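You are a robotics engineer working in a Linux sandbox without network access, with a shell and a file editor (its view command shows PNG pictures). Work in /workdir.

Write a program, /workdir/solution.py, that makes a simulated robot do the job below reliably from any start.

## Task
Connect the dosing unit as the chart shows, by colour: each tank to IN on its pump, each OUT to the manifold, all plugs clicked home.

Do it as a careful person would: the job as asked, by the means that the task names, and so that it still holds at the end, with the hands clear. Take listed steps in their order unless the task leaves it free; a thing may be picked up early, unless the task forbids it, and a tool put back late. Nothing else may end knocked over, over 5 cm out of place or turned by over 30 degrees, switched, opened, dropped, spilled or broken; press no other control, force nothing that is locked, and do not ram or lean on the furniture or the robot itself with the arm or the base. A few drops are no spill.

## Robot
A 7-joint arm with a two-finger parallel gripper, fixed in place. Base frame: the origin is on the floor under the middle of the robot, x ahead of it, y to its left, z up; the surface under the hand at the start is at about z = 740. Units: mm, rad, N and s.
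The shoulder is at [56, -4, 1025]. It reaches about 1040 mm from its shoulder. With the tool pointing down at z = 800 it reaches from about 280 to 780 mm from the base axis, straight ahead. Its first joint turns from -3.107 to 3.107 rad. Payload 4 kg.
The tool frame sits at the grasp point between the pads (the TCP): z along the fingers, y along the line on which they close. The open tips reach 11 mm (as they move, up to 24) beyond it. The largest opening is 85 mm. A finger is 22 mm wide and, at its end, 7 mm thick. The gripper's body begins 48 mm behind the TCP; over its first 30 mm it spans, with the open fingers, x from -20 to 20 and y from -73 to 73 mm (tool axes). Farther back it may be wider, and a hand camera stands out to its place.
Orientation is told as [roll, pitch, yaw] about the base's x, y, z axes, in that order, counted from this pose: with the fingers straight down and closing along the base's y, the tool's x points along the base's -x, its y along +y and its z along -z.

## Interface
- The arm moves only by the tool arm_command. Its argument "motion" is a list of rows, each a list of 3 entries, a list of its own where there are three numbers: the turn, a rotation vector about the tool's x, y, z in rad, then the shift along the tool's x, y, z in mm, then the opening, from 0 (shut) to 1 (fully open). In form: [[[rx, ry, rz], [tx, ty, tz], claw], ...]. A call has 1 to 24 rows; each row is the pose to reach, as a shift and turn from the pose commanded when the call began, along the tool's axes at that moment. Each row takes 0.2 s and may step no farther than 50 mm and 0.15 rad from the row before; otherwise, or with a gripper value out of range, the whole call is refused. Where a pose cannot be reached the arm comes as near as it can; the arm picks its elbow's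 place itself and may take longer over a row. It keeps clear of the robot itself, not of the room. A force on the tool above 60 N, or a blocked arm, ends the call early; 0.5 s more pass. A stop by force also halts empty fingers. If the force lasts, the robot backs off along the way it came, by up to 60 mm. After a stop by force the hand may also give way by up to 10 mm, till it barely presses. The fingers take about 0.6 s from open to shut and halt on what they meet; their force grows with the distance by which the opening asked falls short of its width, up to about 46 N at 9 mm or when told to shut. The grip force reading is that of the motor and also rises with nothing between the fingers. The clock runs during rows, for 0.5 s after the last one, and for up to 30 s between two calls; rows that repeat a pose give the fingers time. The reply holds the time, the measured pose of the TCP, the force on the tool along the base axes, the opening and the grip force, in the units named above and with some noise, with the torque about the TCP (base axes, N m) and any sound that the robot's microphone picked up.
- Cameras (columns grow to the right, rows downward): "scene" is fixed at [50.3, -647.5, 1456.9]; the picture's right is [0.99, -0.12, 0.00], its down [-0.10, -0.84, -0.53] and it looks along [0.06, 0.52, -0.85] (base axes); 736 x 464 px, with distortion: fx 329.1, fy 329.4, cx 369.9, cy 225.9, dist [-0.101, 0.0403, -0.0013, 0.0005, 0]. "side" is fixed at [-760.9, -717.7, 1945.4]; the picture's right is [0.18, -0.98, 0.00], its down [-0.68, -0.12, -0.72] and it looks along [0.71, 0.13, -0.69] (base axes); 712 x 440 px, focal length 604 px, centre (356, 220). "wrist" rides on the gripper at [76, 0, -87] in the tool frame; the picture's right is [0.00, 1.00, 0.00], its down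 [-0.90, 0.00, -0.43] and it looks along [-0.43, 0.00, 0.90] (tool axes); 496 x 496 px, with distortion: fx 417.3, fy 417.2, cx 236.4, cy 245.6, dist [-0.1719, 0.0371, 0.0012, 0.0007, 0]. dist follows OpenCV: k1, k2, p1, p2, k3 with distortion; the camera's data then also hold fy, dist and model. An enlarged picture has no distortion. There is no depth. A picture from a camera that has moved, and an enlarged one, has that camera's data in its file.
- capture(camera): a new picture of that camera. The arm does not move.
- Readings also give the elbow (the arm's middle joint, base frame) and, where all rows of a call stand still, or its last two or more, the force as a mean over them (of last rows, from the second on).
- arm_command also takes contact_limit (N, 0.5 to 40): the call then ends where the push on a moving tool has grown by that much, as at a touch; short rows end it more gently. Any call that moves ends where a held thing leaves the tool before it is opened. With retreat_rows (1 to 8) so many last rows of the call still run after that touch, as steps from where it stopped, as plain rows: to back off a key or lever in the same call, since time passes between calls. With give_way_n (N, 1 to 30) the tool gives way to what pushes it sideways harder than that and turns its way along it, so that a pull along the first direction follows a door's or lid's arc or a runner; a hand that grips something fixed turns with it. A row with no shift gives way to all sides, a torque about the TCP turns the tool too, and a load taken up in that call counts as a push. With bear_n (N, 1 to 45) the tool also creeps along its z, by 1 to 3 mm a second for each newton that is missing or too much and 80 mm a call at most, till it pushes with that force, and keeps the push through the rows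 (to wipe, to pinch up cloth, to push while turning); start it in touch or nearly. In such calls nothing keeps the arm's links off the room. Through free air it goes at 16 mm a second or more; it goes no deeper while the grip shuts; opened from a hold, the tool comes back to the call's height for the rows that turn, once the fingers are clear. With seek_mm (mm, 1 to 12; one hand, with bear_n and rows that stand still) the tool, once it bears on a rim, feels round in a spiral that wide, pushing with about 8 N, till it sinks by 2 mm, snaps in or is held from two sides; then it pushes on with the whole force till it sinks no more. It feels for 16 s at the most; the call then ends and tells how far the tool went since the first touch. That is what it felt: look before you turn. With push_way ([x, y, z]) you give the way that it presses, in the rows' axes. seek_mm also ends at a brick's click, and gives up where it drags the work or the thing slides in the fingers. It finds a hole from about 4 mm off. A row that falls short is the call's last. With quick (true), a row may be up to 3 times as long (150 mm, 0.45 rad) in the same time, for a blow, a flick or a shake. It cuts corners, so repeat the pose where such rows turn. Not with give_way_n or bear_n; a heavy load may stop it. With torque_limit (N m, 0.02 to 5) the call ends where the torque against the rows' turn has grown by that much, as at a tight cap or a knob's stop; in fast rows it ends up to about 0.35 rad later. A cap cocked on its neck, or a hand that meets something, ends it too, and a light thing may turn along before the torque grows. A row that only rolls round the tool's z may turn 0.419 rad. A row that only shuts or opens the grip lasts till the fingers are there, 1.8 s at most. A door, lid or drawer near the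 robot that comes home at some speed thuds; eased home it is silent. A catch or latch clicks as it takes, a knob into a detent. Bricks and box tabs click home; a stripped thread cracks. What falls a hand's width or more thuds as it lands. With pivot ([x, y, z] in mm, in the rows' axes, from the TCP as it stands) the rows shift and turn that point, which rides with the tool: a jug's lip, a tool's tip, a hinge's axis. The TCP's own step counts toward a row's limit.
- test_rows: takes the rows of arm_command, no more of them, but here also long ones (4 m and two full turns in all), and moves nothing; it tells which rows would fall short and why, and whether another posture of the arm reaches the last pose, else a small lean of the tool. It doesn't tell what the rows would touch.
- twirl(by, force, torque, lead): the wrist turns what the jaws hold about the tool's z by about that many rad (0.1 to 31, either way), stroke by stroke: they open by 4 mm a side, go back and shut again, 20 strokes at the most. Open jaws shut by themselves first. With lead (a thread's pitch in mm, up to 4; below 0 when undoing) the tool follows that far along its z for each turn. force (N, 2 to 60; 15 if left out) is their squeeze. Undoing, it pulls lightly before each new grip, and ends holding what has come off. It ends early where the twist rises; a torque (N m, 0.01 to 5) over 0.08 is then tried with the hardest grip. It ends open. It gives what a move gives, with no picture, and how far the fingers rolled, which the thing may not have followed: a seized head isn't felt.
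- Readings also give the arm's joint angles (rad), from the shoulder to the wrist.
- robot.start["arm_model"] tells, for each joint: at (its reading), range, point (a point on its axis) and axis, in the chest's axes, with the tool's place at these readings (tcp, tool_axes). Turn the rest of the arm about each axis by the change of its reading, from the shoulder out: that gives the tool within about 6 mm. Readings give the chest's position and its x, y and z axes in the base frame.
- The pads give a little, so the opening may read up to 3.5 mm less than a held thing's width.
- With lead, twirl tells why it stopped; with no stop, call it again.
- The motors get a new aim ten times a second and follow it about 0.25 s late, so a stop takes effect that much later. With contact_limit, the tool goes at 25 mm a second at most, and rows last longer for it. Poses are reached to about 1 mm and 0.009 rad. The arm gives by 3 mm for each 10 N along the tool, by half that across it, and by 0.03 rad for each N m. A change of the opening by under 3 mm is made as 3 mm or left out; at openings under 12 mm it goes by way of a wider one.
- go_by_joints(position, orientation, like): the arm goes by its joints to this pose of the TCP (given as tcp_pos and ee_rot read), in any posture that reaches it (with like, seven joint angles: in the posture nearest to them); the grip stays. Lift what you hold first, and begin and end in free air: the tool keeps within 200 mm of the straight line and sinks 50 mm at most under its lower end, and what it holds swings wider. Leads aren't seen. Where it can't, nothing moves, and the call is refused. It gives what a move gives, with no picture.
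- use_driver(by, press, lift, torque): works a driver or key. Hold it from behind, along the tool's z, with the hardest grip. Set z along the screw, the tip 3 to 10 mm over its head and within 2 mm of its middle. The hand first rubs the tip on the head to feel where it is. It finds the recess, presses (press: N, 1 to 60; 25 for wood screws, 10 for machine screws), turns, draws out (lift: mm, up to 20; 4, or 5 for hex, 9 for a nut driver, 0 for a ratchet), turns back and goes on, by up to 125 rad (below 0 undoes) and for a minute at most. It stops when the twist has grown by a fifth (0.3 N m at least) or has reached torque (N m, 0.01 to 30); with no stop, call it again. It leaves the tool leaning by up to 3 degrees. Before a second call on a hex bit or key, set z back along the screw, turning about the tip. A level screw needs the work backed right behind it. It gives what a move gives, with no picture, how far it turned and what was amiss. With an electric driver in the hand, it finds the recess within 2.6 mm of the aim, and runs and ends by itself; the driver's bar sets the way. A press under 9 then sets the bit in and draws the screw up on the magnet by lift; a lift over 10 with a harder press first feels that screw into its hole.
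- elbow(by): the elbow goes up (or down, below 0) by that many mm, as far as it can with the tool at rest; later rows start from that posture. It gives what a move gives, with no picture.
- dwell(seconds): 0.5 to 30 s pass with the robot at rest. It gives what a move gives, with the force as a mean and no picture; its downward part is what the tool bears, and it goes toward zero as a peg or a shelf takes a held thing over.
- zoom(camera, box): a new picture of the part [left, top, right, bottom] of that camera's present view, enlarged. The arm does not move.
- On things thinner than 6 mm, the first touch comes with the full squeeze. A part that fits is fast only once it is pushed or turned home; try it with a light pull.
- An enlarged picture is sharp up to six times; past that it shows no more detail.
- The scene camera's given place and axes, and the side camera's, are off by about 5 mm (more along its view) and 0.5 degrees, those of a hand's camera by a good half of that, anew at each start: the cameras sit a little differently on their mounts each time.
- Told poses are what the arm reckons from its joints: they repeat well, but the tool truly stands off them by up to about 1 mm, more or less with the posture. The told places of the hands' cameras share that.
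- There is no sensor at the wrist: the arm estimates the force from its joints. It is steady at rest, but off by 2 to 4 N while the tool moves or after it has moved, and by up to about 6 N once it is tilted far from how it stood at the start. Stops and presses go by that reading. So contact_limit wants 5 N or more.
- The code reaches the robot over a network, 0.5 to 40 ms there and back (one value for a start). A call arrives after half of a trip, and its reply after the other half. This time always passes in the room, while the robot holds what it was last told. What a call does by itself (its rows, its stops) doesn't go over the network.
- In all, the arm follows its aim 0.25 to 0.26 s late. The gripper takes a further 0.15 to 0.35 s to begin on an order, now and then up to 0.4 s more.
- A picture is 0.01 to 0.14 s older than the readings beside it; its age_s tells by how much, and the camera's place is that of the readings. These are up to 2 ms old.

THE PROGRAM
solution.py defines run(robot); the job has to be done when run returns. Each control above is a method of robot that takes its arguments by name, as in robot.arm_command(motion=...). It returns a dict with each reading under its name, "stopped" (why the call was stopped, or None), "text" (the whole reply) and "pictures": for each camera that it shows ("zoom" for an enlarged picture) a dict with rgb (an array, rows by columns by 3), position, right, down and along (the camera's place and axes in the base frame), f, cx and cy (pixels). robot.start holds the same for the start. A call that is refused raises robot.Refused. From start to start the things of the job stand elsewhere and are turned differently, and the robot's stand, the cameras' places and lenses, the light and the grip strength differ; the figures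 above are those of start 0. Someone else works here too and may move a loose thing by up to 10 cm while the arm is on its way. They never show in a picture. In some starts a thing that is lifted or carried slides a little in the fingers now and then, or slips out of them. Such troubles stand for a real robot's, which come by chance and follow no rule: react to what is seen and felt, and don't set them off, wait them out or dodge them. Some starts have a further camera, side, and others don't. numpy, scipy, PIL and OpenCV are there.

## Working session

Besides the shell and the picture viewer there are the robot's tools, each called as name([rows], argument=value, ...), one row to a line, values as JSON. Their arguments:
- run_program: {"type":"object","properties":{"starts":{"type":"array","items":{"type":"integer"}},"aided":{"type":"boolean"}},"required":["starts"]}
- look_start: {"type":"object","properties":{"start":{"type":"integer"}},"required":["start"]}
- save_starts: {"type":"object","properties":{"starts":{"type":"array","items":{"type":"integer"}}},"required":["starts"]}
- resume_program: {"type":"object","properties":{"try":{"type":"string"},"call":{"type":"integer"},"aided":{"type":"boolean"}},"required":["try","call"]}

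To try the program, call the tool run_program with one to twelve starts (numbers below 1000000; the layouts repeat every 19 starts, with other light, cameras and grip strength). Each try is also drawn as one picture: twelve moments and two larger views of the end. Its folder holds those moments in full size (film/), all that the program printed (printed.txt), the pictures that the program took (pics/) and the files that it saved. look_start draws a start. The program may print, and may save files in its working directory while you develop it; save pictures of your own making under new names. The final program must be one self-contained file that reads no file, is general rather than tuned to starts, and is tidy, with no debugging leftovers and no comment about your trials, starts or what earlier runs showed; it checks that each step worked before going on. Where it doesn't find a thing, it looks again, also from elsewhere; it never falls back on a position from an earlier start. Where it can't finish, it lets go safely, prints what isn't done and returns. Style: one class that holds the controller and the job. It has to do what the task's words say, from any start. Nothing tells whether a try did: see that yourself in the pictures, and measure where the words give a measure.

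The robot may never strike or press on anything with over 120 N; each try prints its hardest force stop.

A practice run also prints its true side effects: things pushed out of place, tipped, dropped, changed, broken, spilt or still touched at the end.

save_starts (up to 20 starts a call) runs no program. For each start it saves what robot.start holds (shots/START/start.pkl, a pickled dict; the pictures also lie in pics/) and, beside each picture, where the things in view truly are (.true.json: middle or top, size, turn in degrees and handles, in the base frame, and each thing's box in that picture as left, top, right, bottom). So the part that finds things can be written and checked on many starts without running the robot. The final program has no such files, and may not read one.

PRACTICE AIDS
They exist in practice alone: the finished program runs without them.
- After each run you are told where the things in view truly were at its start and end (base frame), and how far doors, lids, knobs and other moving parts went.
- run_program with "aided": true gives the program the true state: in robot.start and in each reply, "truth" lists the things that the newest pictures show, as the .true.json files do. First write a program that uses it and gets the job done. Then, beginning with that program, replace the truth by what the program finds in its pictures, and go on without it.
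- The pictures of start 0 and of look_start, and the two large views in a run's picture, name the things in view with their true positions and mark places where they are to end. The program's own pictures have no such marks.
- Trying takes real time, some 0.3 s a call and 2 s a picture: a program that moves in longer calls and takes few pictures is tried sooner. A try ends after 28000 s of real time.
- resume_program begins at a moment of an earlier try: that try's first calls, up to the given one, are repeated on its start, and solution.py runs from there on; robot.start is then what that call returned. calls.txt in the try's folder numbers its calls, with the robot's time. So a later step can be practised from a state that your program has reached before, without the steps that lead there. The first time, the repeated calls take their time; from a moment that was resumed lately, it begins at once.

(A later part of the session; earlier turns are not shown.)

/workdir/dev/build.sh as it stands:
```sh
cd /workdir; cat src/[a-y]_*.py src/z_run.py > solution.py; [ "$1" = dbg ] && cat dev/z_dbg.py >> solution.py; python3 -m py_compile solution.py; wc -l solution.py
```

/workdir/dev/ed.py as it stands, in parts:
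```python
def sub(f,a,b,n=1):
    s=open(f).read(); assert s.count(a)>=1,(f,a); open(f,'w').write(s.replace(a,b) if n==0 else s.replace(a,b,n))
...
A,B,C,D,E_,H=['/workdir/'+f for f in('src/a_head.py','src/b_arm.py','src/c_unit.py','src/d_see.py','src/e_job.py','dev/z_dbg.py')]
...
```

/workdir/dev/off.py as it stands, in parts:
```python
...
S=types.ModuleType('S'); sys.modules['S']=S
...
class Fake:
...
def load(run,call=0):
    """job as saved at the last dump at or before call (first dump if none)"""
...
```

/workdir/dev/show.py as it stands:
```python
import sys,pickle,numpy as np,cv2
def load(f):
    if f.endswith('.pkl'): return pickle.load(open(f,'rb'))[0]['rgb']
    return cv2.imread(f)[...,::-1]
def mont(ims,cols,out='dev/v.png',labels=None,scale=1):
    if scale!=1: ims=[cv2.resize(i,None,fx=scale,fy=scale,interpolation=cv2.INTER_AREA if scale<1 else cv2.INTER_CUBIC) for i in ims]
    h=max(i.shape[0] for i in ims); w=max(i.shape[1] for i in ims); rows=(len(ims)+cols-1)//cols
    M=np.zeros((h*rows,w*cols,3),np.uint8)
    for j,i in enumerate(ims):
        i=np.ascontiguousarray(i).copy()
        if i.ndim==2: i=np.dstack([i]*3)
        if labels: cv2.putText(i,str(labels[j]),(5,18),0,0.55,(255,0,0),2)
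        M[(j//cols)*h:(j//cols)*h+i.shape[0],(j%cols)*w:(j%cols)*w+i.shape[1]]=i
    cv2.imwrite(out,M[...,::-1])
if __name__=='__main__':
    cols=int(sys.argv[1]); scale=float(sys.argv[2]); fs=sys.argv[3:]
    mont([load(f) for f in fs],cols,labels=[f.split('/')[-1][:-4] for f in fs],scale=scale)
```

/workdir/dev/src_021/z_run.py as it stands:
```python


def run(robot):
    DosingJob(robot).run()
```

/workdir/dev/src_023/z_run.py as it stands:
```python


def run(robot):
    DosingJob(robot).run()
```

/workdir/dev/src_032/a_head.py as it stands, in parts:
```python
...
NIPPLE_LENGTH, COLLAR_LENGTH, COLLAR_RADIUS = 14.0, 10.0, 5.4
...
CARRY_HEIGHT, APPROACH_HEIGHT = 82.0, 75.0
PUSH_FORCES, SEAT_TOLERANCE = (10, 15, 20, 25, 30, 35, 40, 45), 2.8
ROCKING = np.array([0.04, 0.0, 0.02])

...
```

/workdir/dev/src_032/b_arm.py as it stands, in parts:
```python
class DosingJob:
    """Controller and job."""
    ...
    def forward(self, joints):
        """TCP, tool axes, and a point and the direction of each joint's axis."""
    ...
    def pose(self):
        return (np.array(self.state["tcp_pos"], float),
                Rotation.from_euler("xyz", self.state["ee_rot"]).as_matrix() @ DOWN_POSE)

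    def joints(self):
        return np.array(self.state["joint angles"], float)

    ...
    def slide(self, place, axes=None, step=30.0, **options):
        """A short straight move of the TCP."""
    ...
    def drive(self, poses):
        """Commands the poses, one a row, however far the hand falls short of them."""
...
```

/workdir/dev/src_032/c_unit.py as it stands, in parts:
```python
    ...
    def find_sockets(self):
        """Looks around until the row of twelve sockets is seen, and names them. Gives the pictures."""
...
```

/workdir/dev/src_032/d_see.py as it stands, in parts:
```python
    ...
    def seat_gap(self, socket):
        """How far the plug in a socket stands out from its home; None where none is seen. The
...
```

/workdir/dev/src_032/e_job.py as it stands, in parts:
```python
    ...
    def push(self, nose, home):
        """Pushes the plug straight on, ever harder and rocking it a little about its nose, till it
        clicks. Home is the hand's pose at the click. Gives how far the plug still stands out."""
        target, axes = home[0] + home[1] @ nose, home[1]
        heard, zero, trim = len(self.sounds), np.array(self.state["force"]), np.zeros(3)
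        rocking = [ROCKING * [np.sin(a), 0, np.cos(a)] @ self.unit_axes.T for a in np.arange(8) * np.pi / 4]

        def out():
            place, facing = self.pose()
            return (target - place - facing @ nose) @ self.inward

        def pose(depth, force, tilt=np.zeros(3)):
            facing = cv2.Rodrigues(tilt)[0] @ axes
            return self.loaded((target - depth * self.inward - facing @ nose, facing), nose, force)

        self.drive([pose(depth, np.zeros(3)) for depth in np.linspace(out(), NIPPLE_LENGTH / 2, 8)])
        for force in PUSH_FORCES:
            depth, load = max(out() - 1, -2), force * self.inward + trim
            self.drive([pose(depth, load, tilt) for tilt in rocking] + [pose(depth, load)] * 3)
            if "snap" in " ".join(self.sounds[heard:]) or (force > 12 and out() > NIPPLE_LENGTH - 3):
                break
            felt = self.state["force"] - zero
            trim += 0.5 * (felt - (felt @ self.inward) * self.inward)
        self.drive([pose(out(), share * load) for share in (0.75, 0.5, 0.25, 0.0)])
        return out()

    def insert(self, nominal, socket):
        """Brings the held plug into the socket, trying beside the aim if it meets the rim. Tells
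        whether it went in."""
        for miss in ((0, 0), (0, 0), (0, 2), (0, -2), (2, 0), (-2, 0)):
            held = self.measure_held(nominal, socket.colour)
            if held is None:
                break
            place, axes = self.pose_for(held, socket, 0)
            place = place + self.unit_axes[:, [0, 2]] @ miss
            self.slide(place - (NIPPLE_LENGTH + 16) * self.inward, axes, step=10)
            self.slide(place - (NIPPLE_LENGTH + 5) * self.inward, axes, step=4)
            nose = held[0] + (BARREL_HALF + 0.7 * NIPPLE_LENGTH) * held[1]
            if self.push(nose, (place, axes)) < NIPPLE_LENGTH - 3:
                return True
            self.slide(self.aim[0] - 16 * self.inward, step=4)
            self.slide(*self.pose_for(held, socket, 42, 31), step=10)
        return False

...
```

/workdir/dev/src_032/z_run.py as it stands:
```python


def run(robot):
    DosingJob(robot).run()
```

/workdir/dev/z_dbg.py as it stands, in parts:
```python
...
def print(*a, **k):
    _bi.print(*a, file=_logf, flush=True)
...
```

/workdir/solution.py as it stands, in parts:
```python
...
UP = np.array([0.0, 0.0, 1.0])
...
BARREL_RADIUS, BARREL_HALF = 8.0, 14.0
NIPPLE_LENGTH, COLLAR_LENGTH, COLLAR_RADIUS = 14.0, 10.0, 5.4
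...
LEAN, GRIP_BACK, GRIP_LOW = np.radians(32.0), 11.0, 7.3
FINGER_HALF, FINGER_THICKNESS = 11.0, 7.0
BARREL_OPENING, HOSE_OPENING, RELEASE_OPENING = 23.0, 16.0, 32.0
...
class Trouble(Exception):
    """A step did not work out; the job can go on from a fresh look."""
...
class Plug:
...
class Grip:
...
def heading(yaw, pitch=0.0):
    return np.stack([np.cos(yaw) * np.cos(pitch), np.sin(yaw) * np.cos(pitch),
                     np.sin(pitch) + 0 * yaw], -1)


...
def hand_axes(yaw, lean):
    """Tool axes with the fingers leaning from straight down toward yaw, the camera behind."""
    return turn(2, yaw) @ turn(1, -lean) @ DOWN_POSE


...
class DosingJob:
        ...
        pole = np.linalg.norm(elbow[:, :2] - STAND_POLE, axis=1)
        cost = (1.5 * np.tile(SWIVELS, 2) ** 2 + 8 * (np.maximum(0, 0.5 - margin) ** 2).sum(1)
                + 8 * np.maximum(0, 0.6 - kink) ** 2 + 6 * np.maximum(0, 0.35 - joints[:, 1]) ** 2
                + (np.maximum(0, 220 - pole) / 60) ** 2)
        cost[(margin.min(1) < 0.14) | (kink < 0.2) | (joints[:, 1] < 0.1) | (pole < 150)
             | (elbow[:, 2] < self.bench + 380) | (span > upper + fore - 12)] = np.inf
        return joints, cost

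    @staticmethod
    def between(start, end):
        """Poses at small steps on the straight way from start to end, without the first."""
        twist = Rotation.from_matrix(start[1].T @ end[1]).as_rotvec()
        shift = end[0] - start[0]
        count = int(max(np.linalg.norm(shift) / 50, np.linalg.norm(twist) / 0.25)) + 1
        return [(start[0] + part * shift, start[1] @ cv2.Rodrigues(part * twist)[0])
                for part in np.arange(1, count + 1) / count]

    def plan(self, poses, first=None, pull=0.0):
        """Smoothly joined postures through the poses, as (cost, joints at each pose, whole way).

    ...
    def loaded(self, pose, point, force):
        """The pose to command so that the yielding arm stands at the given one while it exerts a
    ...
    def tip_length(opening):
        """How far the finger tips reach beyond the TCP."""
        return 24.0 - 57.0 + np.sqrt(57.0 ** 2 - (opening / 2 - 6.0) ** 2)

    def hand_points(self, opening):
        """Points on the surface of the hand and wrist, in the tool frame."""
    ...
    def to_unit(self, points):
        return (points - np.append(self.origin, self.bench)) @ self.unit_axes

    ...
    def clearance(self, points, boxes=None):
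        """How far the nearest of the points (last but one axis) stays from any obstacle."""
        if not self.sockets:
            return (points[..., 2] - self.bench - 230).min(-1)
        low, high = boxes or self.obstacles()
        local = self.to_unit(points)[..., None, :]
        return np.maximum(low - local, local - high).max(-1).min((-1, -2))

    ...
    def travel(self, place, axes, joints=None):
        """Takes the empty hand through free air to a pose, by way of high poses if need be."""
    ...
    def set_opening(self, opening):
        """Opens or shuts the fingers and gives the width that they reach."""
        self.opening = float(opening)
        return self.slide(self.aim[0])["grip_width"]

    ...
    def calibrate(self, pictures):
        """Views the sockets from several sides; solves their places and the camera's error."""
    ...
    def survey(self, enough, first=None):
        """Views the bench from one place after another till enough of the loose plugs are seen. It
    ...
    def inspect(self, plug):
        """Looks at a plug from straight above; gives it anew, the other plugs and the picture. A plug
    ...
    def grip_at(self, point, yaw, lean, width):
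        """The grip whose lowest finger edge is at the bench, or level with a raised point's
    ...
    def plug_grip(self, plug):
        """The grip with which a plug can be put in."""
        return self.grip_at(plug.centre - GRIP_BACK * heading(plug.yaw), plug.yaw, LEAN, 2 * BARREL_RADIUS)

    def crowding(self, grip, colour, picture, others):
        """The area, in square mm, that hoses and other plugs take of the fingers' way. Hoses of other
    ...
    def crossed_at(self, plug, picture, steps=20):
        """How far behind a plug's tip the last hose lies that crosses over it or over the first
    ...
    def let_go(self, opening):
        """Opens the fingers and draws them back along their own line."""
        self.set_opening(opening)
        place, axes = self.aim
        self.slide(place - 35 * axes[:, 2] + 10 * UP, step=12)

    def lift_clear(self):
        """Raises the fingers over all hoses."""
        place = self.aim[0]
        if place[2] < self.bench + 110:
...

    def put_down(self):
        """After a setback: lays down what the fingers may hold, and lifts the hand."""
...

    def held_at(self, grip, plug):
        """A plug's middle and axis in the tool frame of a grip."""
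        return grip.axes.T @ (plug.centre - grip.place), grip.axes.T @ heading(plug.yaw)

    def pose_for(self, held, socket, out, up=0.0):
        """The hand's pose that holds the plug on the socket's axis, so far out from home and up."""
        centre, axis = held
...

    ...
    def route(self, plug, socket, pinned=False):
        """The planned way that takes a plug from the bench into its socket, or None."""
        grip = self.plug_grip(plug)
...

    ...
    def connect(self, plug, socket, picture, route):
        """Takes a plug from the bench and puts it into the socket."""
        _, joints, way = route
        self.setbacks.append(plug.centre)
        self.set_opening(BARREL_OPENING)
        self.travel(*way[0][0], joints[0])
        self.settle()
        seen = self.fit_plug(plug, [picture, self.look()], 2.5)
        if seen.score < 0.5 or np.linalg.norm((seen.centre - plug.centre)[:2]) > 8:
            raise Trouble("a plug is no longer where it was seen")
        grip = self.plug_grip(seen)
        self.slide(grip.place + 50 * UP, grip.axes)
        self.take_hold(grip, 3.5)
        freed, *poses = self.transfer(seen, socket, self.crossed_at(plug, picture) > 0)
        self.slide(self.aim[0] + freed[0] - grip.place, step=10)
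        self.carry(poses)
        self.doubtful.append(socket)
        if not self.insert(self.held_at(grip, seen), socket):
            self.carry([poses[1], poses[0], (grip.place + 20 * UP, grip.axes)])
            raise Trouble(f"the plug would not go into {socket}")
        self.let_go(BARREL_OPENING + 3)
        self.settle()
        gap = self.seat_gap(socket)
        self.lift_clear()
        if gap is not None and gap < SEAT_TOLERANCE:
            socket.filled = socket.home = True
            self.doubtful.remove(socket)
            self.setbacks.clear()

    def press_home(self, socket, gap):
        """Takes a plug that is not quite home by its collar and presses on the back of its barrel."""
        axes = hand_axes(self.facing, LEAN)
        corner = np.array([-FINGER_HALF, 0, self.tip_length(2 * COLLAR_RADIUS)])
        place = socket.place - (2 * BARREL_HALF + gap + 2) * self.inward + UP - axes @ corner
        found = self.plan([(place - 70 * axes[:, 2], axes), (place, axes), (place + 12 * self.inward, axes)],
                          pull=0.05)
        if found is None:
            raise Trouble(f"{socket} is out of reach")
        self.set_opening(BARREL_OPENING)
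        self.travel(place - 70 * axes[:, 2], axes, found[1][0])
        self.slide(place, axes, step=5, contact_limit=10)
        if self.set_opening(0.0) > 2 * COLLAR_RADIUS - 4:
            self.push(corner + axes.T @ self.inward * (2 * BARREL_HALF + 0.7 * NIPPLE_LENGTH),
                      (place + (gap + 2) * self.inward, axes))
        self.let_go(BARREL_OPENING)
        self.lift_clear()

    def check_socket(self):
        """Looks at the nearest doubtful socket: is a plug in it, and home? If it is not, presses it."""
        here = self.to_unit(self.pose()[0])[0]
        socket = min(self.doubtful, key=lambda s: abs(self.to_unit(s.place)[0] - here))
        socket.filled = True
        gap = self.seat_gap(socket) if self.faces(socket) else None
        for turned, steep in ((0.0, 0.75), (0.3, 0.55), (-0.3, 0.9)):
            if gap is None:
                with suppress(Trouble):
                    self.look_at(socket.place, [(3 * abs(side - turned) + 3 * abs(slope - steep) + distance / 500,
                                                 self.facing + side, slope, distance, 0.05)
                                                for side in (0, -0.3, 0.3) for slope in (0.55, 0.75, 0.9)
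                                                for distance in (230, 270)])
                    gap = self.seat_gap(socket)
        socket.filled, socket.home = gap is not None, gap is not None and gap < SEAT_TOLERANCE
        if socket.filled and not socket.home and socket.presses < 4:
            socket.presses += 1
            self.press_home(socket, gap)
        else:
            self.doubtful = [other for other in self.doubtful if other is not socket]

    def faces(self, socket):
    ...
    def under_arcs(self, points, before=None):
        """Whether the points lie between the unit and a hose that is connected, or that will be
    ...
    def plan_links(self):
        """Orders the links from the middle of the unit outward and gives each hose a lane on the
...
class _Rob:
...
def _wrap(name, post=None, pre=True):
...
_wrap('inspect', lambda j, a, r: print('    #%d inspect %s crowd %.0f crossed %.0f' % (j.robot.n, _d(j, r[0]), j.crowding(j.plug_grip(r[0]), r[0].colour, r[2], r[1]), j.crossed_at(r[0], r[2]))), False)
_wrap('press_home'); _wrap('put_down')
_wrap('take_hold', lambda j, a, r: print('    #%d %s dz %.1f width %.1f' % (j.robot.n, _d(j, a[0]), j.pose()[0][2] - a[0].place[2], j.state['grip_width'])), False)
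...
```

```bash
cd /workdir && cat > dev/t19.py <<'E'
import sys; sys.path.insert(0,'/workdir/dev')
from off import *
class Stop(Exception): pass
for n in range(19):
    st=pickle.load(open(f'/workdir/shots/{n}/start.pkl','rb'))
    job=S.DosingJob(Fake(st))
    def swing(place,axes,joints):
        h=job.joints(); fr=[job.forward(h+p*(joints-h)) for p in np.linspace(0,1,12)]
        pole=[np.linalg.norm(f[2][3,:2]-S.STAND_POLE) for f in fr]
        print(n,h,'->',joints,'pole',np.round([pole[0],min(pole),pole[-1]]),'elbow',fr[0][2][3].round(),fr[-1][2][3].round(), 'tcp',fr[0][0].round(),place.round()); raise Stop
    job.swing=swing
    try: job.find_sockets()
    except Stop: pass
E
python3 dev/t19.py; grep -l "blocked" runs/0[1-3]*/log.txt; grep -h "blocked (arm near" runs/0[1-3]*/log.txt | wc -l
```

```text
0 [-0.82  0.08  0.35  1.31 -0.03  1.75 -1.98] -> [-0.72  0.15  0.41  1.65 -0.2   1.19 -2.44] pole [240. 240. 267.] elbow [  81.  -31. 1444.] [ 104.  -47. 1441.] tcp [ 209. -313. 1190.] [ 293. -353. 1070.]
1 [-0.01  0.02  0.48  1.38 -0.01  1.75 -2.65] -> [-0.12  0.1   0.54  1.71 -0.18  1.18 -2.49] pole [214. 214. 241.] elbow [  70.   -6. 1445.] [ 105.  -12. 1443.] tcp [ 347. -146. 1192.] [ 411. -203. 1070.]
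2 [1.43 0.12 0.   1.42 0.   1.6  1.72] -> [ 0.66  0.32 -1.08  1.6   0.38  1.21  2.66] pole [176. 175. 243.] elbow [  72.   47. 1443.] [ 166.   71. 1426.] tcp [ 111.  360. 1143.] [ 115.  435. 1070.]
3 [ 1.06  0.07  0.1   1.26 -0.01  1.8   2.18] -> [ 0.87  0.18 -0.38  1.61  0.21  1.2   2.43] pole [197. 196. 203.] elbow [  80.   25. 1444.] [ 112.   54. 1439.] tcp [ 250.  281. 1207.] [ 251.  384. 1070.]
4 [ 0.84  0.57  1.68  1.41 -0.58  1.77 -2.41] -> [ 1.29  0.55  1.9   1.78 -0.66  1.41 -2.4 ] pole [283. 199. 199.] elbow [ 225.  166. 1375.] [ 136.  213. 1380.] tcp [ 458.  -36. 1124.] [ 449.   26. 1070.]
5 [ 0.99  0.07 -0.03  1.32  0.    1.74  2.12] -> [ 0.88  0.18 -0.38  1.61  0.21  1.2   2.43] pole [199. 198. 203.] elbow [  82.   23. 1444.] [ 112.   54. 1439.] tcp [ 239.  291. 1189.] [ 251.  384. 1070.]
6 [ 1.06  0.08 -0.03  1.43  0.    1.64  2.05] -> [ 0.88  0.18 -0.38  1.61  0.21  1.2   2.43] pole [196. 196. 203.] elbow [  80.   25. 1444.] [ 112.   54. 1439.] tcp [ 218.  307. 1156.] [ 251.  384. 1070.]
7 [ 0.31  0.46 -0.36  1.1   0.16  1.61  2.5 ] -> [ 0.29  0.14 -0.51  1.67  0.2   1.19  2.47] pole [317. 233. 233.] elbow [ 238.   52. 1403.] [ 116.   10. 1442.] tcp [ 487.  244. 1106.] [ 385.  248. 1070.]
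8 [ 0.41  0.24 -0.24  1.36  0.06  1.55  2.49] -> [ 0.3   0.14 -0.5   1.67  0.2   1.19  2.47] pole [247. 233. 233.] elbow [ 152.   34. 1434.] [ 117.   11. 1442.] tcp [ 398.  229. 1118.] [ 385.  249. 1070.]
9 [ 0.01  0.02  0.5   1.39 -0.01  1.74 -2.66] -> [-0.12  0.1   0.55  1.71 -0.18  1.18 -2.49] pole [214. 214. 241.] elbow [  70.   -6. 1445.] [ 105.  -12. 1443.] tcp [ 348. -145. 1188.] [ 411. -203. 1070.]
10 [ 0.07  0.23 -0.52  1.14  0.12  1.8   2.6 ] -> [ 0.3   0.14 -0.5   1.67  0.2   1.19  2.47] pole [269. 233. 233.] elbow [ 154.    0. 1435.] [ 117.   11. 1442.] tcp [ 412.  165. 1197.] [ 385.  249. 1070.]
11 [ 0.01  0.02  0.51  1.34 -0.01  1.78 -2.64] -> [-0.12  0.1   0.55  1.71 -0.18  1.18 -2.48] pole [216. 216. 241.] elbow [  73.   -6. 1445.] [ 105.  -12. 1443.] tcp [ 346. -148. 1201.] [ 411. -203. 1070.]
12 [ 1.95 -0.28  1.36  1.42  0.28  1.77  2.6 ] -> [0.82 0.08 0.63 1.73 0.04 1.16 2.69] pole [312. 203. 205.] elbow [ 110.  -98. 1431.] [  91.   24. 1444.] tcp [ 370.   67. 1187.] [ 453.   70. 1070.]
13 [-0.37  0.02  0.2   1.41 -0.    1.71 -2.57] -> [-0.61  0.11  0.    1.69 -0.12  1.17 -2.56] pole [215. 215. 247.] elbow [  68.   -9. 1445.] [  93.  -30. 1443.] tcp [ 334. -172. 1179.] [ 411. -203. 1070.]
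14 [ 1.94 -0.18  1.45  1.35  0.18  1.8   2.7 ] -> [0.82 0.08 0.63 1.73 0.04 1.16 2.69] pole [273. 203. 205.] elbow [  95.  -61. 1440.] [  91.   24. 1444.] tcp [ 369.   75. 1205.] [ 453.   70. 1070.]
15 [-0.42  0.25  0.48  1.4  -0.11  1.52 -2.24] -> [-0.46  0.17  0.74  1.66 -0.26  1.21 -2.37] pole [302. 273. 273.] elbow [ 155.  -49. 1432.] [ 123.  -39. 1439.] tcp [ 356. -292. 1106.] [ 293. -353. 1070.]
16 [0.72 0.05 0.   1.31 0.   1.78 2.42] -> [0.73 0.11 0.   1.68 0.12 1.17 2.55] pole [207. 207. 209.] elbow [  80.   10. 1445.] [  99.   28. 1443.] tcp [ 306.  218. 1202.] [ 385.  249. 1070.]
17 [ 0.51  0.24 -0.16  1.38  0.04  1.52  2.47] -> [ 0.29  0.14 -0.51  1.67  0.2   1.19  2.47] pole [239. 233. 233.] elbow [ 148.   43. 1434.] [ 117.   11. 1442.] tcp [ 389.  244. 1111.] [ 385.  249. 1070.]
18 [ 0.69  0.24 -0.06  1.16  0.01  1.74  2.4 ] -> [0.73 0.11 0.   1.68 0.12 1.17 2.55] pole [226. 209. 209.] elbow [ 142.   60. 1433.] [  99.   28. 1443.] tcp [ 366.  274. 1176.] [ 385.  249. 1070.]
runs/013_start49/log.txt
runs/013_start50/log.txt
runs/016_start65/log.txt
runs/016_start69/log.txt
runs/019_start72/log.txt
runs/032_start94/log.txt
2
```

```bash
cd /workdir && cat dev/ed.py dev/t18.py; cat > /tmp/e1.py <<'E'
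import sys; sys.path.insert(0,'/workdir/dev'); from ed import *
# rim test, click as the result
sub(E_,'''        clicks. Home is the hand's pose at the click. Gives how far the plug still stands out."""''',
'''        clicks or sticks at the rim. Home is the hand's pose at the click. Tells whether one was heard."""''')
sub(E_,'''            depth, load = max(out() - 1, -2), force * self.inward + trim
            self.drive([pose(depth, load, tilt) for tilt in rocking] + [pose(depth, load)] * 3)
            if "snap" in " ".join(self.sounds[heard:]) or (force > 12 and out() > NIPPLE_LENGTH - 3):
                break''','''            before = out()
            depth, load = max(before - 1, -2), force * self.inward + trim
            self.drive([pose(depth, load, tilt) for tilt in rocking] + [pose(depth, load)] * 3)
            clicked = "snap" in " ".join(self.sounds[heard:])
            if clicked or (force > 12 and out() > max(before - 0.5, RIM_DEPTH)):
                break''')
sub(E_,'''for share in (0.75, 0.5, 0.25, 0.0)])
        return out()''','''for share in (0.75, 0.5, 0.25, 0.0)])
        return clicked''')
sub(E_,'''            if self.push(nose, (place, axes)) < NIPPLE_LENGTH - 3:
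                return True
            self.slide(self.aim[0] - 16 * self.inward, step=4)
''','''            gap = 0.0 if self.push(nose, (place, axes)) else self.seat_gap(socket)
            if gap is not None and gap < RIM_DEPTH:
                return True
            self.slide(self.aim[0] - 16 * self.inward, step=4)
''')
sub(A,'''PUSH_FORCES, SEAT_TOLERANCE = (10, 15, 20, 25, 30, 35, 40, 45), 2.8
''','''PUSH_FORCES = (10, 15, 20, 25, 30, 35, 40, 45)
# A plug that stands out by less than the first is home; by more than the second, it is not in the bore.
SEAT_TOLERANCE, RIM_DEPTH = 2.8, 8.0
''')
E
python3 /tmp/e1.py; grep -n "RIM_DEPTH" src/*.py
```

```text
def sub(f,a,b,n=1):
    s=open(f).read(); assert s.count(a)>=1,(f,a); open(f,'w').write(s.replace(a,b) if n==0 else s.replace(a,b,n))
def between(f,a,b,new):
    s=open(f).read(); i=s.index(a); j=s.index(b,i) if b else len(s); open(f,'w').write(s[:i]+new+s[j:])
A,B,C,D,E_,H=['/workdir/'+f for f in('src/a_head.py','src/b_arm.py','src/c_unit.py','src/d_see.py','src/e_job.py','dev/z_dbg.py')]
F,G='/workdir/src/f_lay.py','/workdir/src/g_job.py'
# offline: replay the choice of a drag:  RUN inspect_call survey_call...
import sys; sys.path.insert(0,'/workdir/dev')
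from off import *
run=glob.glob('/workdir/runs/'+sys.argv[1]+'*')[0]; call=int(sys.argv[2]); job,_=load(run,call); bc=bycall(run)
job.state=dict(job.state); job.state['joint angles']=job.last_joints
ps=[job.develop(loadpic(bc[int(c)])) for c in sys.argv[3:]]; pic=job.develop(loadpic(bc[call]))
it=iter(ps)
def ld(*a,**k):
    try: return next(it)
    except StopIteration: raise S.Trouble('x')
job.look_down=ld
link=[l for l in job.links if l.ends_in==1][0]; filled=link.inner if link.inner.filled else link.outer
plugs,pp=job.survey(lambda seen: any(p.mate is filled for p in seen), filled.place)
plug=next(p for p in plugs if p.mate is filled); job.look_down=lambda *a,**k: pic; job.setbacks+=[plug.centre]
plug,others,picture=job.inspect(plug); job.setbacks.pop()
U=lambda p: job.to_unit(p).round().astype(int).tolist()
print('plug',U(plug.centre),'crossed',job.crossed_at(plug,picture,30),'bend',np.degrees(S.bend(plug.hose)))
socket=filled.partner
spots=job.plug_spots(plug,link,socket,pp+[picture],job.crossed_at(plug,picture)>=25); print([(U(s.centre),int(np.degrees(S.wrap(s.yaw-job.facing))),round(s.score,1)) for s in spots])
opts=sorted(job.drags(plug,link.side if socket is link.inner else -link.side,spots,others,picture),key=lambda o:o[0]); print(len(opts),'options')
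last=None
for cost,point,grip,poses in opts:
    if last is point: continue
    last=point
    print('%.1f'%cost,U(point),*[str(U(p))+'%d'%np.degrees(S.wrap(np.arctan2(-r[0,1],r[1,1])-job.facing)) for p,r in poses])
src/a_head.py:56:SEAT_TOLERANCE, RIM_DEPTH = 2.8, 8.0
src/e_job.py:172:            if clicked or (force > 12 and out() > max(before - 0.5, RIM_DEPTH)):
src/e_job.py:192:            if gap is not None and gap < RIM_DEPTH:
```

```bash
cd /workdir && cat > dev/pp.py <<'E'
import glob,re,sys,numpy as np
R=[]
for d in sorted(sum((glob.glob('runs/%s_*'%p) for p in sys.argv[1:]),[])):
    try: L=open(d+'/log.txt').read().split('\n')
    except: continue
    for i,l in enumerate(L):
        m=re.search(r'2view (.*) moved \[(.*)\] pitch (\S+)',l)
        if m:
            h=[x for x in L[i+1:i+4] if ' held ' in x]
            hm=h and re.search(r'side\)=(\S+) (\S+) (\S+) pitch (\S+)',h[0])
            p=float(m.group(3)); z=float(m.group(2).split()[2])
            R.append((p,z,*(map(float,hm.groups()) if hm else [np.nan]*4)))
            if abs(p)>9 or not hm or abs(R[-1][5])>7: print(d[5:],l.strip()[:90],'|',h[0].strip()[6:] if h else L[i+1][:60])
R=np.array(R); print(len(R),np.nanpercentile(R,[1,10,50,90,99],axis=0).round(1))
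E
python3 dev/pp.py 032 023 019
```

```text
019_start72 #798 2view y[494, 123, 8]/-51°>S s0.79 moved [-0.3  0.5 -0.2] pitch -4 | Trying again: the fingers came down on something.
019_start73 #912 2view g[215, 55, 7]/16°>65 s0.85 moved [-0.1  0.  -1.1] pitch -3 | Trying again: the fingers came down on something.
019_start73 #945 2view g[215, 55, 7]/16°>65 s0.85 moved [-0.  -0.5 -1.2] pitch -2 | Trying again: the fingers came down on something.
019_start75 #527 2view b[156, 142, 7]/60°>S s0.82 moved [-0.5  0.1 -1.3] pitch -0 |     #532 grip[168, 149, 27] w16 lean32 dz -0.5 width 15.5
023_start78 #349 2view g[287, 125, 7]/45°>S s0.84 moved [-0.6  0.3 -0.8] pitch -2 |     #354 grip[297, 135, 27] w16 lean32 dz -1.8 width 15.6
023_start78 #675 2view b[204, 159, 6]/121°>S s0.55 moved [ 0.6  0.3 -2. ] pitch -6 |     #680 grip[217, 151, 27] w16 lean32 dz -1.5 width 16.0
023_start79 #665 2view b[164, 188, 8]/75°>S s0.33 moved [-0.6  4.2 -0. ] pitch -2 | Trying again: a plug is no longer where it was seen.
023_start79 #683 2view b[164, 188, 8]/77°>S s0.39 moved [-0.5  3.9  0.2] pitch -2 | Trying again: a plug is no longer where it was seen.
023_start79 #723 2view b[188, 172, 8]/70°>S s0.46 moved [-0.9  3.4  0.3] pitch -1 | Trying again: a plug is no longer where it was seen.
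023_start79 #742 2view b[187, 172, 8]/70°>S s0.44 moved [-0.8  3.6  0.4] pitch -2 | Trying again: a plug is no longer where it was seen.
023_start79 #1001 2view y[-49, 98, 12]/24°>-147 s0.86 moved [-0.   2.6  3.6] pitch -11 | held d(along,top,side)=1.8 0.7 2.8 pitch 0.9 yaw -0.4 w=16.0
023_start80 #354 2view g[285, 90, 7]/40°>S s0.84 moved [-0.2 -0.3 -1. ] pitch -1 |     #359 grip[294, 101, 27] w16 lean32 dz -0.7 width 16.0
023_start80 #916 2view g[839, 107, 8]/-35°>922 s0.85 moved [ 0.1 -0.2 -0. ] pitch -10 | eld d(along,top,side)=-0.5 0.6 0.5 pitch 0.5 yaw 0.0 w=16.0
023_start81 #538 2view b[158, 140, 7]/59°>S s0.78 moved [ 0.  -0.2 -1.3] pitch 1 |     #543 grip[170, 147, 27] w16 lean32 dz -0.3 width 15.7
023_start82 #404 2view g[283, 81, 6]/36°>S s0.77 moved [ 0.1 -0.3 -1.8] pitch 2 |     #409 grip[292, 93, 27] w16 lean32 dz 0.3 width 15.7
023_start82 #551 2view b[82, 172, 10]/72°>138 s0.85 moved [-0.1  0.3  1.6] pitch 1 | eld d(along,top,side)=1.5 2.1 0.7 pitch 7.6 yaw -0.2 w=16.0
023_start83 #493 2view b[155, 197, 8]/78°>S s0.79 moved [-0.1  0.3 -0.2] pitch -0 |     #498 grip[169, 200, 27] w16 lean32 dz -0.6 width 15.6
023_start84 #805 2view b[640, 180, 9]/-70°>S s0.47 moved [1.8 3.  0.9] pitch 1 | Trying again: a plug is no longer where it was seen.
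032_start86 #592 2view b[191, 124, 7]/54°>S s0.81 moved [-0.4  0.2 -1.1] pitch 0 |     #597 grip[203, 132, 27] w16 lean32 dz -1.0 width 15.6
032_start92 #702 2view b[183, 169, 7]/66°>S s0.79 moved [-0.3  0.1 -1.1] pitch 1 |     #707 grip[196, 174, 27] w16 lean32 dz -0.5 width 16.1
032_start93 #1074 2view b[511, 73, 16]/-2°>S s0.65 moved [-0.3  1.6  8.2] pitch -30 | held NONE
032_start93 #1127 2view b[513, 84, 16]/-3°>S s0.61 moved [-0.3  1.6  7.7] pitch -31 | held NONE
032_start95 #644 2view y[-57, 96, 8]/22°>-147 s0.84 moved [-0.   0.1 -0. ] pitch -2 | eld d(along,top,side)=6.1 3.4 -0.1 pitch 9.9 yaw -0.3 w=16.1
032_start96 #657 2view g[363, 51, 10]/35°>S s0.84 moved [0.2 1.4 2.4] pitch -11 | eld d(along,top,side)=2.0 1.4 0.4 pitch -2.2 yaw 0.1 w=15.9
032_start97 #361 2view g[292, 121, 7]/44°>S s0.82 moved [-0.4 -0.1 -1.2] pitch -0 |     #366 grip[303, 132, 27] w16 lean32 dz -1.4 width 15.7
324 [[-10.8  -2.1  -1.8  -1.1  -1.5  -3.3]
 [ -5.7  -1.9  -0.3   0.1  -0.2   0.3]
 [ -1.   -0.9   1.    1.2   0.4   1. ]
 [  4.    0.7   2.4   2.6   1.    2.6]
 [  7.    6.4   3.9   3.8   2.7   6.3]]
```

```bash
cd /workdir && cat > /tmp/e2.py <<'E'
import sys; sys.path.insert(0,'/workdir/dev'); from ed import *
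sub(E_,'''        """The grip with which a plug can be put in."""
        return self.grip_at(plug.centre - GRIP_BACK * heading(plug.yaw), plug.yaw, LEAN, 2 * BARREL_RADIUS)
''','''        """The grip with which a plug can be put in. It dips with a plug that points down."""
        level = heading(plug.yaw)
        grip = self.grip_at(plug.centre - GRIP_BACK * level, plug.yaw, LEAN, 2 * BARREL_RADIUS)
        dip = cv2.Rodrigues(np.cross(level, plug.axis))[0]
        return replace(grip, place=plug.centre + dip @ (grip.place - plug.centre), axes=dip @ grip.axes)
''')
sub(E_,'''    def held_at(self, grip, plug):
        """A plug's middle and axis in the tool frame of a grip."""
        return grip.axes.T @ (plug.centre - grip.place), grip.axes.T @ heading(plug.yaw)''','''    @staticmethod
    def held_at(grip, plug):
        """A plug's middle and axis in the tool frame of a grip."""
        return grip.axes.T @ (plug.centre - grip.place), grip.axes.T @ plug.axis''')
sub(E_,'''        grip = self.plug_grip(seen)
        self.slide(grip.place + 50 * UP, grip.axes)
''','''        if seen.axis[2] > -0.26:
            seen.axis = heading(seen.yaw)
        grip = self.plug_grip(seen)
        if self.clearance(self.hand_points(grip.opening) @ grip.axes.T + grip.place) < 0:
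            raise Trouble("there is no room for the hand at a plug")
        self.slide(grip.place + 50 * UP, grip.axes)
''')
between(E_,'    def press_home(self','    def check_socket','''    def take_at(self, socket, grip):
        """Takes hold of the plug that sits in a socket; tells whether the fingers met it."""
        near = grip.place - 70 * grip.axes[:, 2]
        found = self.plan([(place, grip.axes) for place in (near, grip.place, grip.place + 12 * self.inward)],
                          pull=0.05)
        if found is None:
            raise Trouble(f"{socket} is out of reach")
        self.set_opening(grip.opening)
        self.travel(near, grip.axes, found[1][0])
        self.slide(grip.place, grip.axes, step=5, contact_limit=10)
        return self.set_opening(0.0) > grip.width - 4

    def press_home(self, socket, gap):
        """Takes a plug that is not quite home by its collar and presses on the back of its barrel."""
        axes = hand_axes(self.facing, LEAN)
        corner = np.array([-FINGER_HALF, 0, self.tip_length(2 * COLLAR_RADIUS)])
        place = socket.place - (2 * BARREL_HALF + gap + 2) * self.inward + UP - axes @ corner
        if self.take_at(socket, Grip(place, axes, BARREL_OPENING, 2 * COLLAR_RADIUS)):
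            self.push(corner + axes.T @ self.inward * (2 * BARREL_HALF + 0.7 * NIPPLE_LENGTH),
                      (place + (gap + 2) * self.inward, axes))

    def reseat(self, socket, gap):
        """Takes a plug that hangs in the mouth of its socket by its barrel and puts it in anew."""
        plug = Plug(socket.colour, socket.place - (BARREL_HALF + gap) * self.inward - 3 * UP,
                    heading(self.facing, 0.12))
        grip = self.plug_grip(plug)
        if self.take_at(socket, grip):
            held = self.held_at(grip, plug)
            self.withdraw(held, socket)
            if not self.insert(held, socket):
                raise Trouble(f"the plug would not go into {socket}")

''')
sub(E_,'''            self.slide(self.aim[0] - 16 * self.inward, step=4)
            self.slide(*self.pose_for(held, socket, 42, 31), step=10)
        return False
''','''            self.withdraw(held, socket)
        return False

    def withdraw(self, held, socket):
        """Draws the held plug back to where it waits before its socket."""
        self.slide(self.aim[0] - 16 * self.inward, step=4)
        self.slide(*self.pose_for(held, socket, 42, 31), step=10)
''')
sub(E_,'''            socket.presses += 1
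            self.press_home(socket, gap)
''','''            socket.presses += 1
            (self.press_home if gap < RIM_DEPTH and socket.presses != 3 else self.reseat)(socket, gap)
            self.let_go(BARREL_OPENING)
            self.lift_clear()
''')
sub(E_,"socket.presses < 4","socket.presses < 5")
sub(E_,'is a plug in it, and home? If it is not, presses it."""','is a plug in it, and home? If it is not, sees to that."""')
sub(H,"_wrap('press_home');","_wrap('press_home'); _wrap('reseat');")
E
python3 /tmp/e2.py; cat > dev/x10.py <<'E'
def run(robot):
    job = DosingJob(_Rob(robot)); job.calibrate(job.find_sockets()); job.plan_links()
    real = job.push
    for depth, force in ((10.5, 0), (5.0, 9), (11.5, 0)):
        plugs, pics = job.survey(lambda seen: len(seen) >= 10)
        def half(nose, home):
            job.push = real
            target, axes = home[0] + home[1] @ nose, home[1]
            job._push = nose, home, np.array(job.state['force']), []
            job.drive([(target - d * job.inward - axes @ nose, axes) for d in np.linspace(19, depth, 8)] + [job.loaded((target - depth * job.inward - axes @ nose, axes), nose, force * job.inward)] * 3)
            return True
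        for plug in sorted(plugs, key=lambda p: abs(job.to_unit(p.centre)[0] - 350)):
            if not isinstance(plug.mate, Plug): continue
            socket = min((s for s in job.sockets if s.colour == plug.colour and not s.filled and not s.partner.filled), key=lambda s: np.linalg.norm(s.place - plug.centre), default=None)
            if socket is None or not job.route(plug, socket) or job.under_arcs(plug.centre): continue
            plug, others, picture = job.inspect(plug)
            if job.crowding(job.plug_grip(plug), plug.colour, picture, others) > 8 or job.crossed_at(plug, picture) > 0: continue
            job.push = half
            try:
                job.connect(plug, socket, picture, job.route(plug, socket))
                while job.doubtful: job.check_socket()
            except Trouble as t:
                print('trouble', t); job.put_down()
            break
    _bi.print('END', [(str(s), s.home) for s in job.sockets if s.filled])
E
sh dev/build.sh dbg; cat dev/x10.py >> solution.py; python3 -m py_compile solution.py
```

```text
1995 solution.py
```

run_program(starts=[96,94], aided=true)

```text
start 96: the program ran to its end; ended at 318 s after 206 calls; force stops 0; side effects: none; picture: runs/033_start96/film.png
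truly, at the start (base frame, mm): blue hose middle [252.0, 224.0, 744.0]; blue hose plug middle [361.0, 294.0, 748.0], turned -78.0 degrees; blue hose plug middle [381.0, 206.0, 748.0], turned -77.0 degrees; yellow hose middle [340.0, 40.0, 744.0]; yellow hose plug middle [463.0, 70.0, 748.0], turned -97.0 degrees; yellow hose plug middle [458.0, -20.0, 748.0], turned -98.0 degrees; green hose middle [319.0, -72.0, 744.0]; green hose plug middle [457.0, -83.0, 748.0], turned -114.0 degrees; green hose plug middle [382.0, -195.0, 748.0], turned -133.0 degrees; yellow hose middle [360.0, -162.0, 747.0]; yellow hose plug middle [489.0, -128.0, 748.0], turned -95.0 degrees; yellow hose plug middle [473.0, -226.0, 749.0], turned -97.0 degrees; green hose middle [343.0, -252.0, 745.0]; green hose plug middle [463.0, -280.0, 748.0], turned -124.0 degrees; green hose plug middle [438.0, -340.0, 748.0], turned -115.0 degrees; blue hose middle [366.0, -522.0, 744.0]
truly, at the end (base frame, mm): blue hose middle [252.0, 224.0, 744.0]; blue hose plug middle [361.0, 294.0, 748.0], turned -78.0 degrees; blue hose plug middle [381.0, 206.0, 748.0], turned -77.0 degrees; yellow hose middle [340.0, 40.0, 744.0]; yellow hose plug middle [463.0, 70.0, 748.0], turned -97.0 degrees; yellow hose plug middle [458.0, -20.0, 748.0], turned -98.0 degrees; green hose middle [325.0, -67.0, 744.0]; green hose plug middle [457.0, -83.0, 748.0], turned -115.0 degrees; green hose plug middle [411.0, -163.0, 748.0], turned -119.0 degrees; yellow hose middle [418.0, -128.0, 758.0]; yellow hose plug middle [548.0, -30.0, 785.0], turned -89.0 degrees; yellow hose plug middle [480.0, -299.0, 748.0], turned -146.0 degrees; green hose middle [404.0, -355.0, 746.0]; green hose plug middle [510.0, -256.0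, 749.0], turned -68.0 degrees; green hose plug middle [534.0, -416.0, 748.0], turned -93.0 degrees; blue hose middle [366.0, -522.0, 744.0]
END [('yellow OUT', True)]

start 94: the program ran to its end; ended at 272 s after 194 calls; force stops 0; side effects: none; picture: runs/033_start94/film.png
truly, at the start (base frame, mm): blue hose middle [80.0, 572.0, 744.0]; blue hose plug middle [84.0, 702.0, 748.0], turned -22.0 degrees; blue hose plug middle [167.0, 669.0, 748.0], turned -22.0 degrees; yellow hose middle [200.0, 458.0, 744.0]; yellow hose plug middle [274.0, 565.0, 748.0], turned -55.0 degrees; yellow hose plug middle [325.0, 491.0, 748.0], turned -55.0 degrees; green hose middle [280.0, 312.0, 744.0]; green hose plug middle [325.0, 431.0, 748.0], turned -41.0 degrees; green hose plug middle [386.0, 385.0, 748.0], turned -36.0 degrees; yellow hose middle [301.0, 308.0, 746.0]; yellow hose plug middle [384.0, 418.0, 748.0], turned -55.0 degrees; yellow hose plug middle [427.0, 319.0, 748.0], turned -61.0 degrees; green hose middle [445.0, 263.0, 744.0]; green hose plug middle [523.0, 367.0, 748.0], turned -55.0 degrees; green hose plug middle [572.0, 292.0, 748.0], turned -57.0 degrees; blue hose middle [487.0, 134.0, 744.0]
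truly, at the end (base frame, mm): blue hose middle [80.0, 572.0, 744.0]; blue hose plug middle [84.0, 702.0, 748.0], turned -22.0 degrees; blue hose plug middle [167.0, 669.0, 748.0], turned -22.0 degrees; yellow hose middle [256.0, 472.0, 755.0]; yellow hose plug middle [278.0, 596.0, 748.0], turned -35.0 degrees; yellow hose plug middle [373.0, 543.0, 785.0], turned -45.0 degrees; green hose middle [327.0, 377.0, 745.0]; green hose plug middle [446.0, 410.0, 748.0], turned -94.0 degrees; green hose plug middle [452.0, 354.0, 748.0], turned -82.0 degrees; yellow hose middle [284.0, 406.0, 747.0]; yellow hose plug middle [352.0, 545.0, 748.0], turned -47.0 degrees; yellow hose plug middle [430.0, 336.0, 749.0], turned -98.0 degrees; green hose middle [445.0, 263.0, 744.0]; green hose plug middle [523.0, 367.0, 748.0], turned -56.0 degrees; green hose plug middle [572.0, 292.0, 748.0], turned -57.0 degrees; blue hose middle [487.0, 134.0, 744.0]
END [('yellow OUT', True)]
```

```bash
cd /workdir; for r in 96 94; do grep -v "survey\|inspect\|2view" runs/033_start$r/log.txt | cut -c1-170; done
```

```text
#13 t13 calibrate 
    err [-0.3  0.9 -1.9  5.4  5.8  0.9] bench 740.5 dist 560 facing -0
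#51 t77 connect y[422, 73, 8]/-5°>519 s0.98 yellow OUT
    #61 grip[421, 87, 27] w16 lean32 dz -1.5 width 15.9
    #67 held d(along,top,side)=2.3 1.6 0.0 pitch 1.2 yaw 0.2 w=15.9
    #74 gap yellow OUT None
    #79 gap yellow OUT None
    #84 gap yellow OUT None
    #88 gap yellow OUT None
#101 t145 connect y[342, 28, 8]/6°>536 s0.93 yellow OUT
    #111 grip[343, 43, 28] w16 lean32 dz -3.0 width 15.9
    #117 held d(along,top,side)=3.0 1.1 -0.0 pitch -0.3 yaw -0.3 w=15.9
    #124 gap yellow OUT 5.4
    #129 gap yellow OUT 5.1
#130 t183 press_home yellow OUT 5.10
    #139 push: 7.2 F0 | 6.0 F8 | 5.2 F14 | 4.4 F17 | 0.7 F18 snap | 0.7 F-1
    #146 gap yellow OUT -0.7
#165 t267 connect g[622, 145, 8]/-47°>573 s0.89 green manifold
    #177 grip[611, 155, 27] w16 lean32 dz -1.5 width 15.9
    #185 held d(along,top,side)=1.9 1.7 0.3 pitch 1.1 yaw 0.1 w=15.9
    #192 gap green manifold None
    #197 gap green manifold None
    #201 gap green manifold None
    #206 gap green manifold None
#13 t14 calibrate 
    err [-1.3 -1.1  3.5 -4.6  2.3  1.7] bench 740.8 dist 661 facing 45
#52 t76 connect g[370, 128, 8]/4°>446 s0.95 green IN
    #63 grip[371, 141, 27] w16 lean32 dz -1.1 width 15.9
    #69 held d(along,top,side)=0.5 1.7 0.9 pitch 0.6 yaw -0.1 w=15.9
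    #76 gap green IN None
    #81 gap green IN None
    #85 gap green IN None
    #90 gap green IN None
#100 t138 connect y[328, 85, 8]/-10°>239 s0.99 yellow OUT
    #110 grip[325, 99, 27] w16 lean32 dz -1.0 width 15.9
    #115 held d(along,top,side)=1.8 1.4 1.1 pitch 1.4 yaw 0.2 w=15.9
    #122 gap yellow OUT 5.6
    #127 gap yellow OUT 5.8
#128 t176 press_home yellow OUT 5.80
    #137 push: 8.3 F2 | 7.1 F10 | 6.0 F15 | 4.1 F18 | 1.5 F22 snap | 1.5 F1
    #145 gap yellow OUT -0.4
#158 t226 connect y[423, 87, 8]/-20°>524 s0.98 yellow IN
    #168 grip[419, 101, 27] w16 lean32 dz -1.1 width 15.9
    #174 held d(along,top,side)=-0.1 2.1 0.6 pitch 0.7 yaw -0.6 w=15.9
    #181 gap yellow IN None
    #186 gap yellow IN None
    #190 gap yellow IN None
    #194 gap yellow IN None
```

```bash
cd /workdir && sed -i 's/((10.5, 0), (5.0, 9), (11.5, 0))/((8.5, 2), (7.0, 4), (9.3, 1))/; s/job.push = half$/job.push = half; socket.presses = 2/' dev/x10.py && sh dev/build.sh dbg && cat dev/x10.py >> solution.py && python3 -m py_compile solution.py
```

```text
1995 solution.py
```

run_program(starts=[88,95], aided=true)

```text
start 88: the program ran to its end; ended at 326 s after 202 calls; force stops 0; side effects: none; picture: runs/034_start88/film.png
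truly, at the start (base frame, mm): blue hose middle [420.0, 229.0, 744.0]; blue hose plug middle [522.0, 311.0, 748.0], turned -71.0 degrees; blue hose plug middle [550.0, 226.0, 748.0], turned -71.0 degrees; yellow hose middle [340.0, 158.0, 746.0]; yellow hose plug middle [470.0, 155.0, 749.0], turned -111.0 degrees; yellow hose plug middle [439.0, 74.0, 748.0], turned -112.0 degrees; green hose middle [419.0, 8.0, 748.0]; green hose plug middle [523.0, 91.0, 748.0], turned -75.0 degrees; green hose plug middle [545.0, 5.0, 748.0], turned -75.0 degrees; yellow hose middle [345.0, -166.0, 746.0]; yellow hose plug middle [475.0, -130.0, 748.0], turned -94.0 degrees; yellow hose plug middle [456.0, -236.0, 754.0], turned -102.0 degrees; green hose middle [402.0, -245.0, 744.0]; green hose plug middle [526.0, -288.0, 748.0], turned -129.0 degrees; green hose plug middle [468.0, -357.0, 748.0], turned -129.0 degrees; blue hose middle [455.0, -468.0, 744.0]
truly, at the end (base frame, mm): blue hose middle [420.0, 229.0, 744.0]; blue hose plug middle [522.0, 311.0, 748.0], turned -71.0 degrees; blue hose plug middle [550.0, 226.0, 748.0], turned -71.0 degrees; yellow hose middle [340.0, 159.0, 746.0]; yellow hose plug middle [471.0, 157.0, 748.0], turned -110.0 degrees; yellow hose plug middle [441.0, 86.0, 748.0], turned -104.0 degrees; green hose middle [468.0, 131.0, 758.0]; green hose plug middle [585.0, 123.0, 748.0], turned -117.0 degrees; green hose plug middle [587.0, 114.0, 781.0], turned -89.0 degrees; yellow hose middle [426.0, -81.0, 744.0]; yellow hose plug middle [582.0, -51.0, 748.0], turned -100.0 degrees; yellow hose plug middle [451.0, -241.0, 748.0], turned -153.0 degrees; green hose middle [402.0, -245.0, 744.0]; green hose plug middle [526.0, -288.0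, 748.0], turned -130.0 degrees; green hose plug middle [468.0, -357.0, 748.0], turned -129.0 degrees; blue hose middle [455.0, -468.0, 744.0]
END []

start 95: the program ran to its end; ended at 302 s after 202 calls; force stops 0; side effects: none; picture: runs/034_start95/film.png
truly, at the start (base frame, mm): blue hose middle [409.0, -88.0, 744.0]; blue hose plug middle [485.0, -193.0, 748.0], turned -164.0 degrees; blue hose plug middle [398.0, -218.0, 748.0], turned -165.0 degrees; yellow hose middle [388.0, -186.0, 747.0]; yellow hose plug middle [470.0, -296.0, 748.0], turned -165.0 degrees; yellow hose plug middle [347.0, -316.0, 748.0], turned -176.0 degrees; green hose middle [365.0, -335.0, 744.0]; green hose plug middle [491.0, -368.0, 748.0], turned -125.0 degrees; green hose plug middle [439.0, -442.0, 748.0], turned -125.0 degrees; yellow hose middle [164.0, -452.0, 746.0]; yellow hose plug middle [291.0, -470.0, 748.0], turned -117.0 degrees; yellow hose plug middle [260.0, -532.0, 748.0], turned -110.0 degrees; green hose middle [89.0, -507.0, 748.0]; green hose plug middle [185.0, -588.0, 748.0], turned -148.0 degrees; green hose plug middle [147.0, -613.0, 748.0], turned -131.0 degrees; blue hose middle [67.0, -572.0, 744.0]
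truly, at the end (base frame, mm): blue hose middle [409.0, -88.0, 744.0]; blue hose plug middle [485.0, -193.0, 748.0], turned -164.0 degrees; blue hose plug middle [401.0, -217.0, 748.0], turned -162.0 degrees; yellow hose middle [398.0, -182.0, 747.0]; yellow hose plug middle [483.0, -286.0, 748.0], turned -159.0 degrees; yellow hose plug middle [376.0, -314.0, 749.0], turned -171.0 degrees; green hose middle [431.0, -294.0, 758.0]; green hose plug middle [515.0, -346.0, 748.0], turned -141.0 degrees; green hose plug middle [539.0, -377.0, 785.0], turned -135.0 degrees; yellow hose middle [200.0, -516.0, 744.0]; yellow hose plug middle [353.0, -502.0, 748.0], turned -104.0 degrees; yellow hose plug middle [231.0, -666.0, 748.0], turned -148.0 degrees; green hose middle [165.0, -470.0, 746.0]; green hose plug middle [215.0, -591.0, 748.0], turned -176.0 degrees; green hose plug middle [128.0, -593.0, 748.0], turned -176.0 degrees; blue hose middle [69.0, -571.0, 744.0]
END [('green tank', True)]
```

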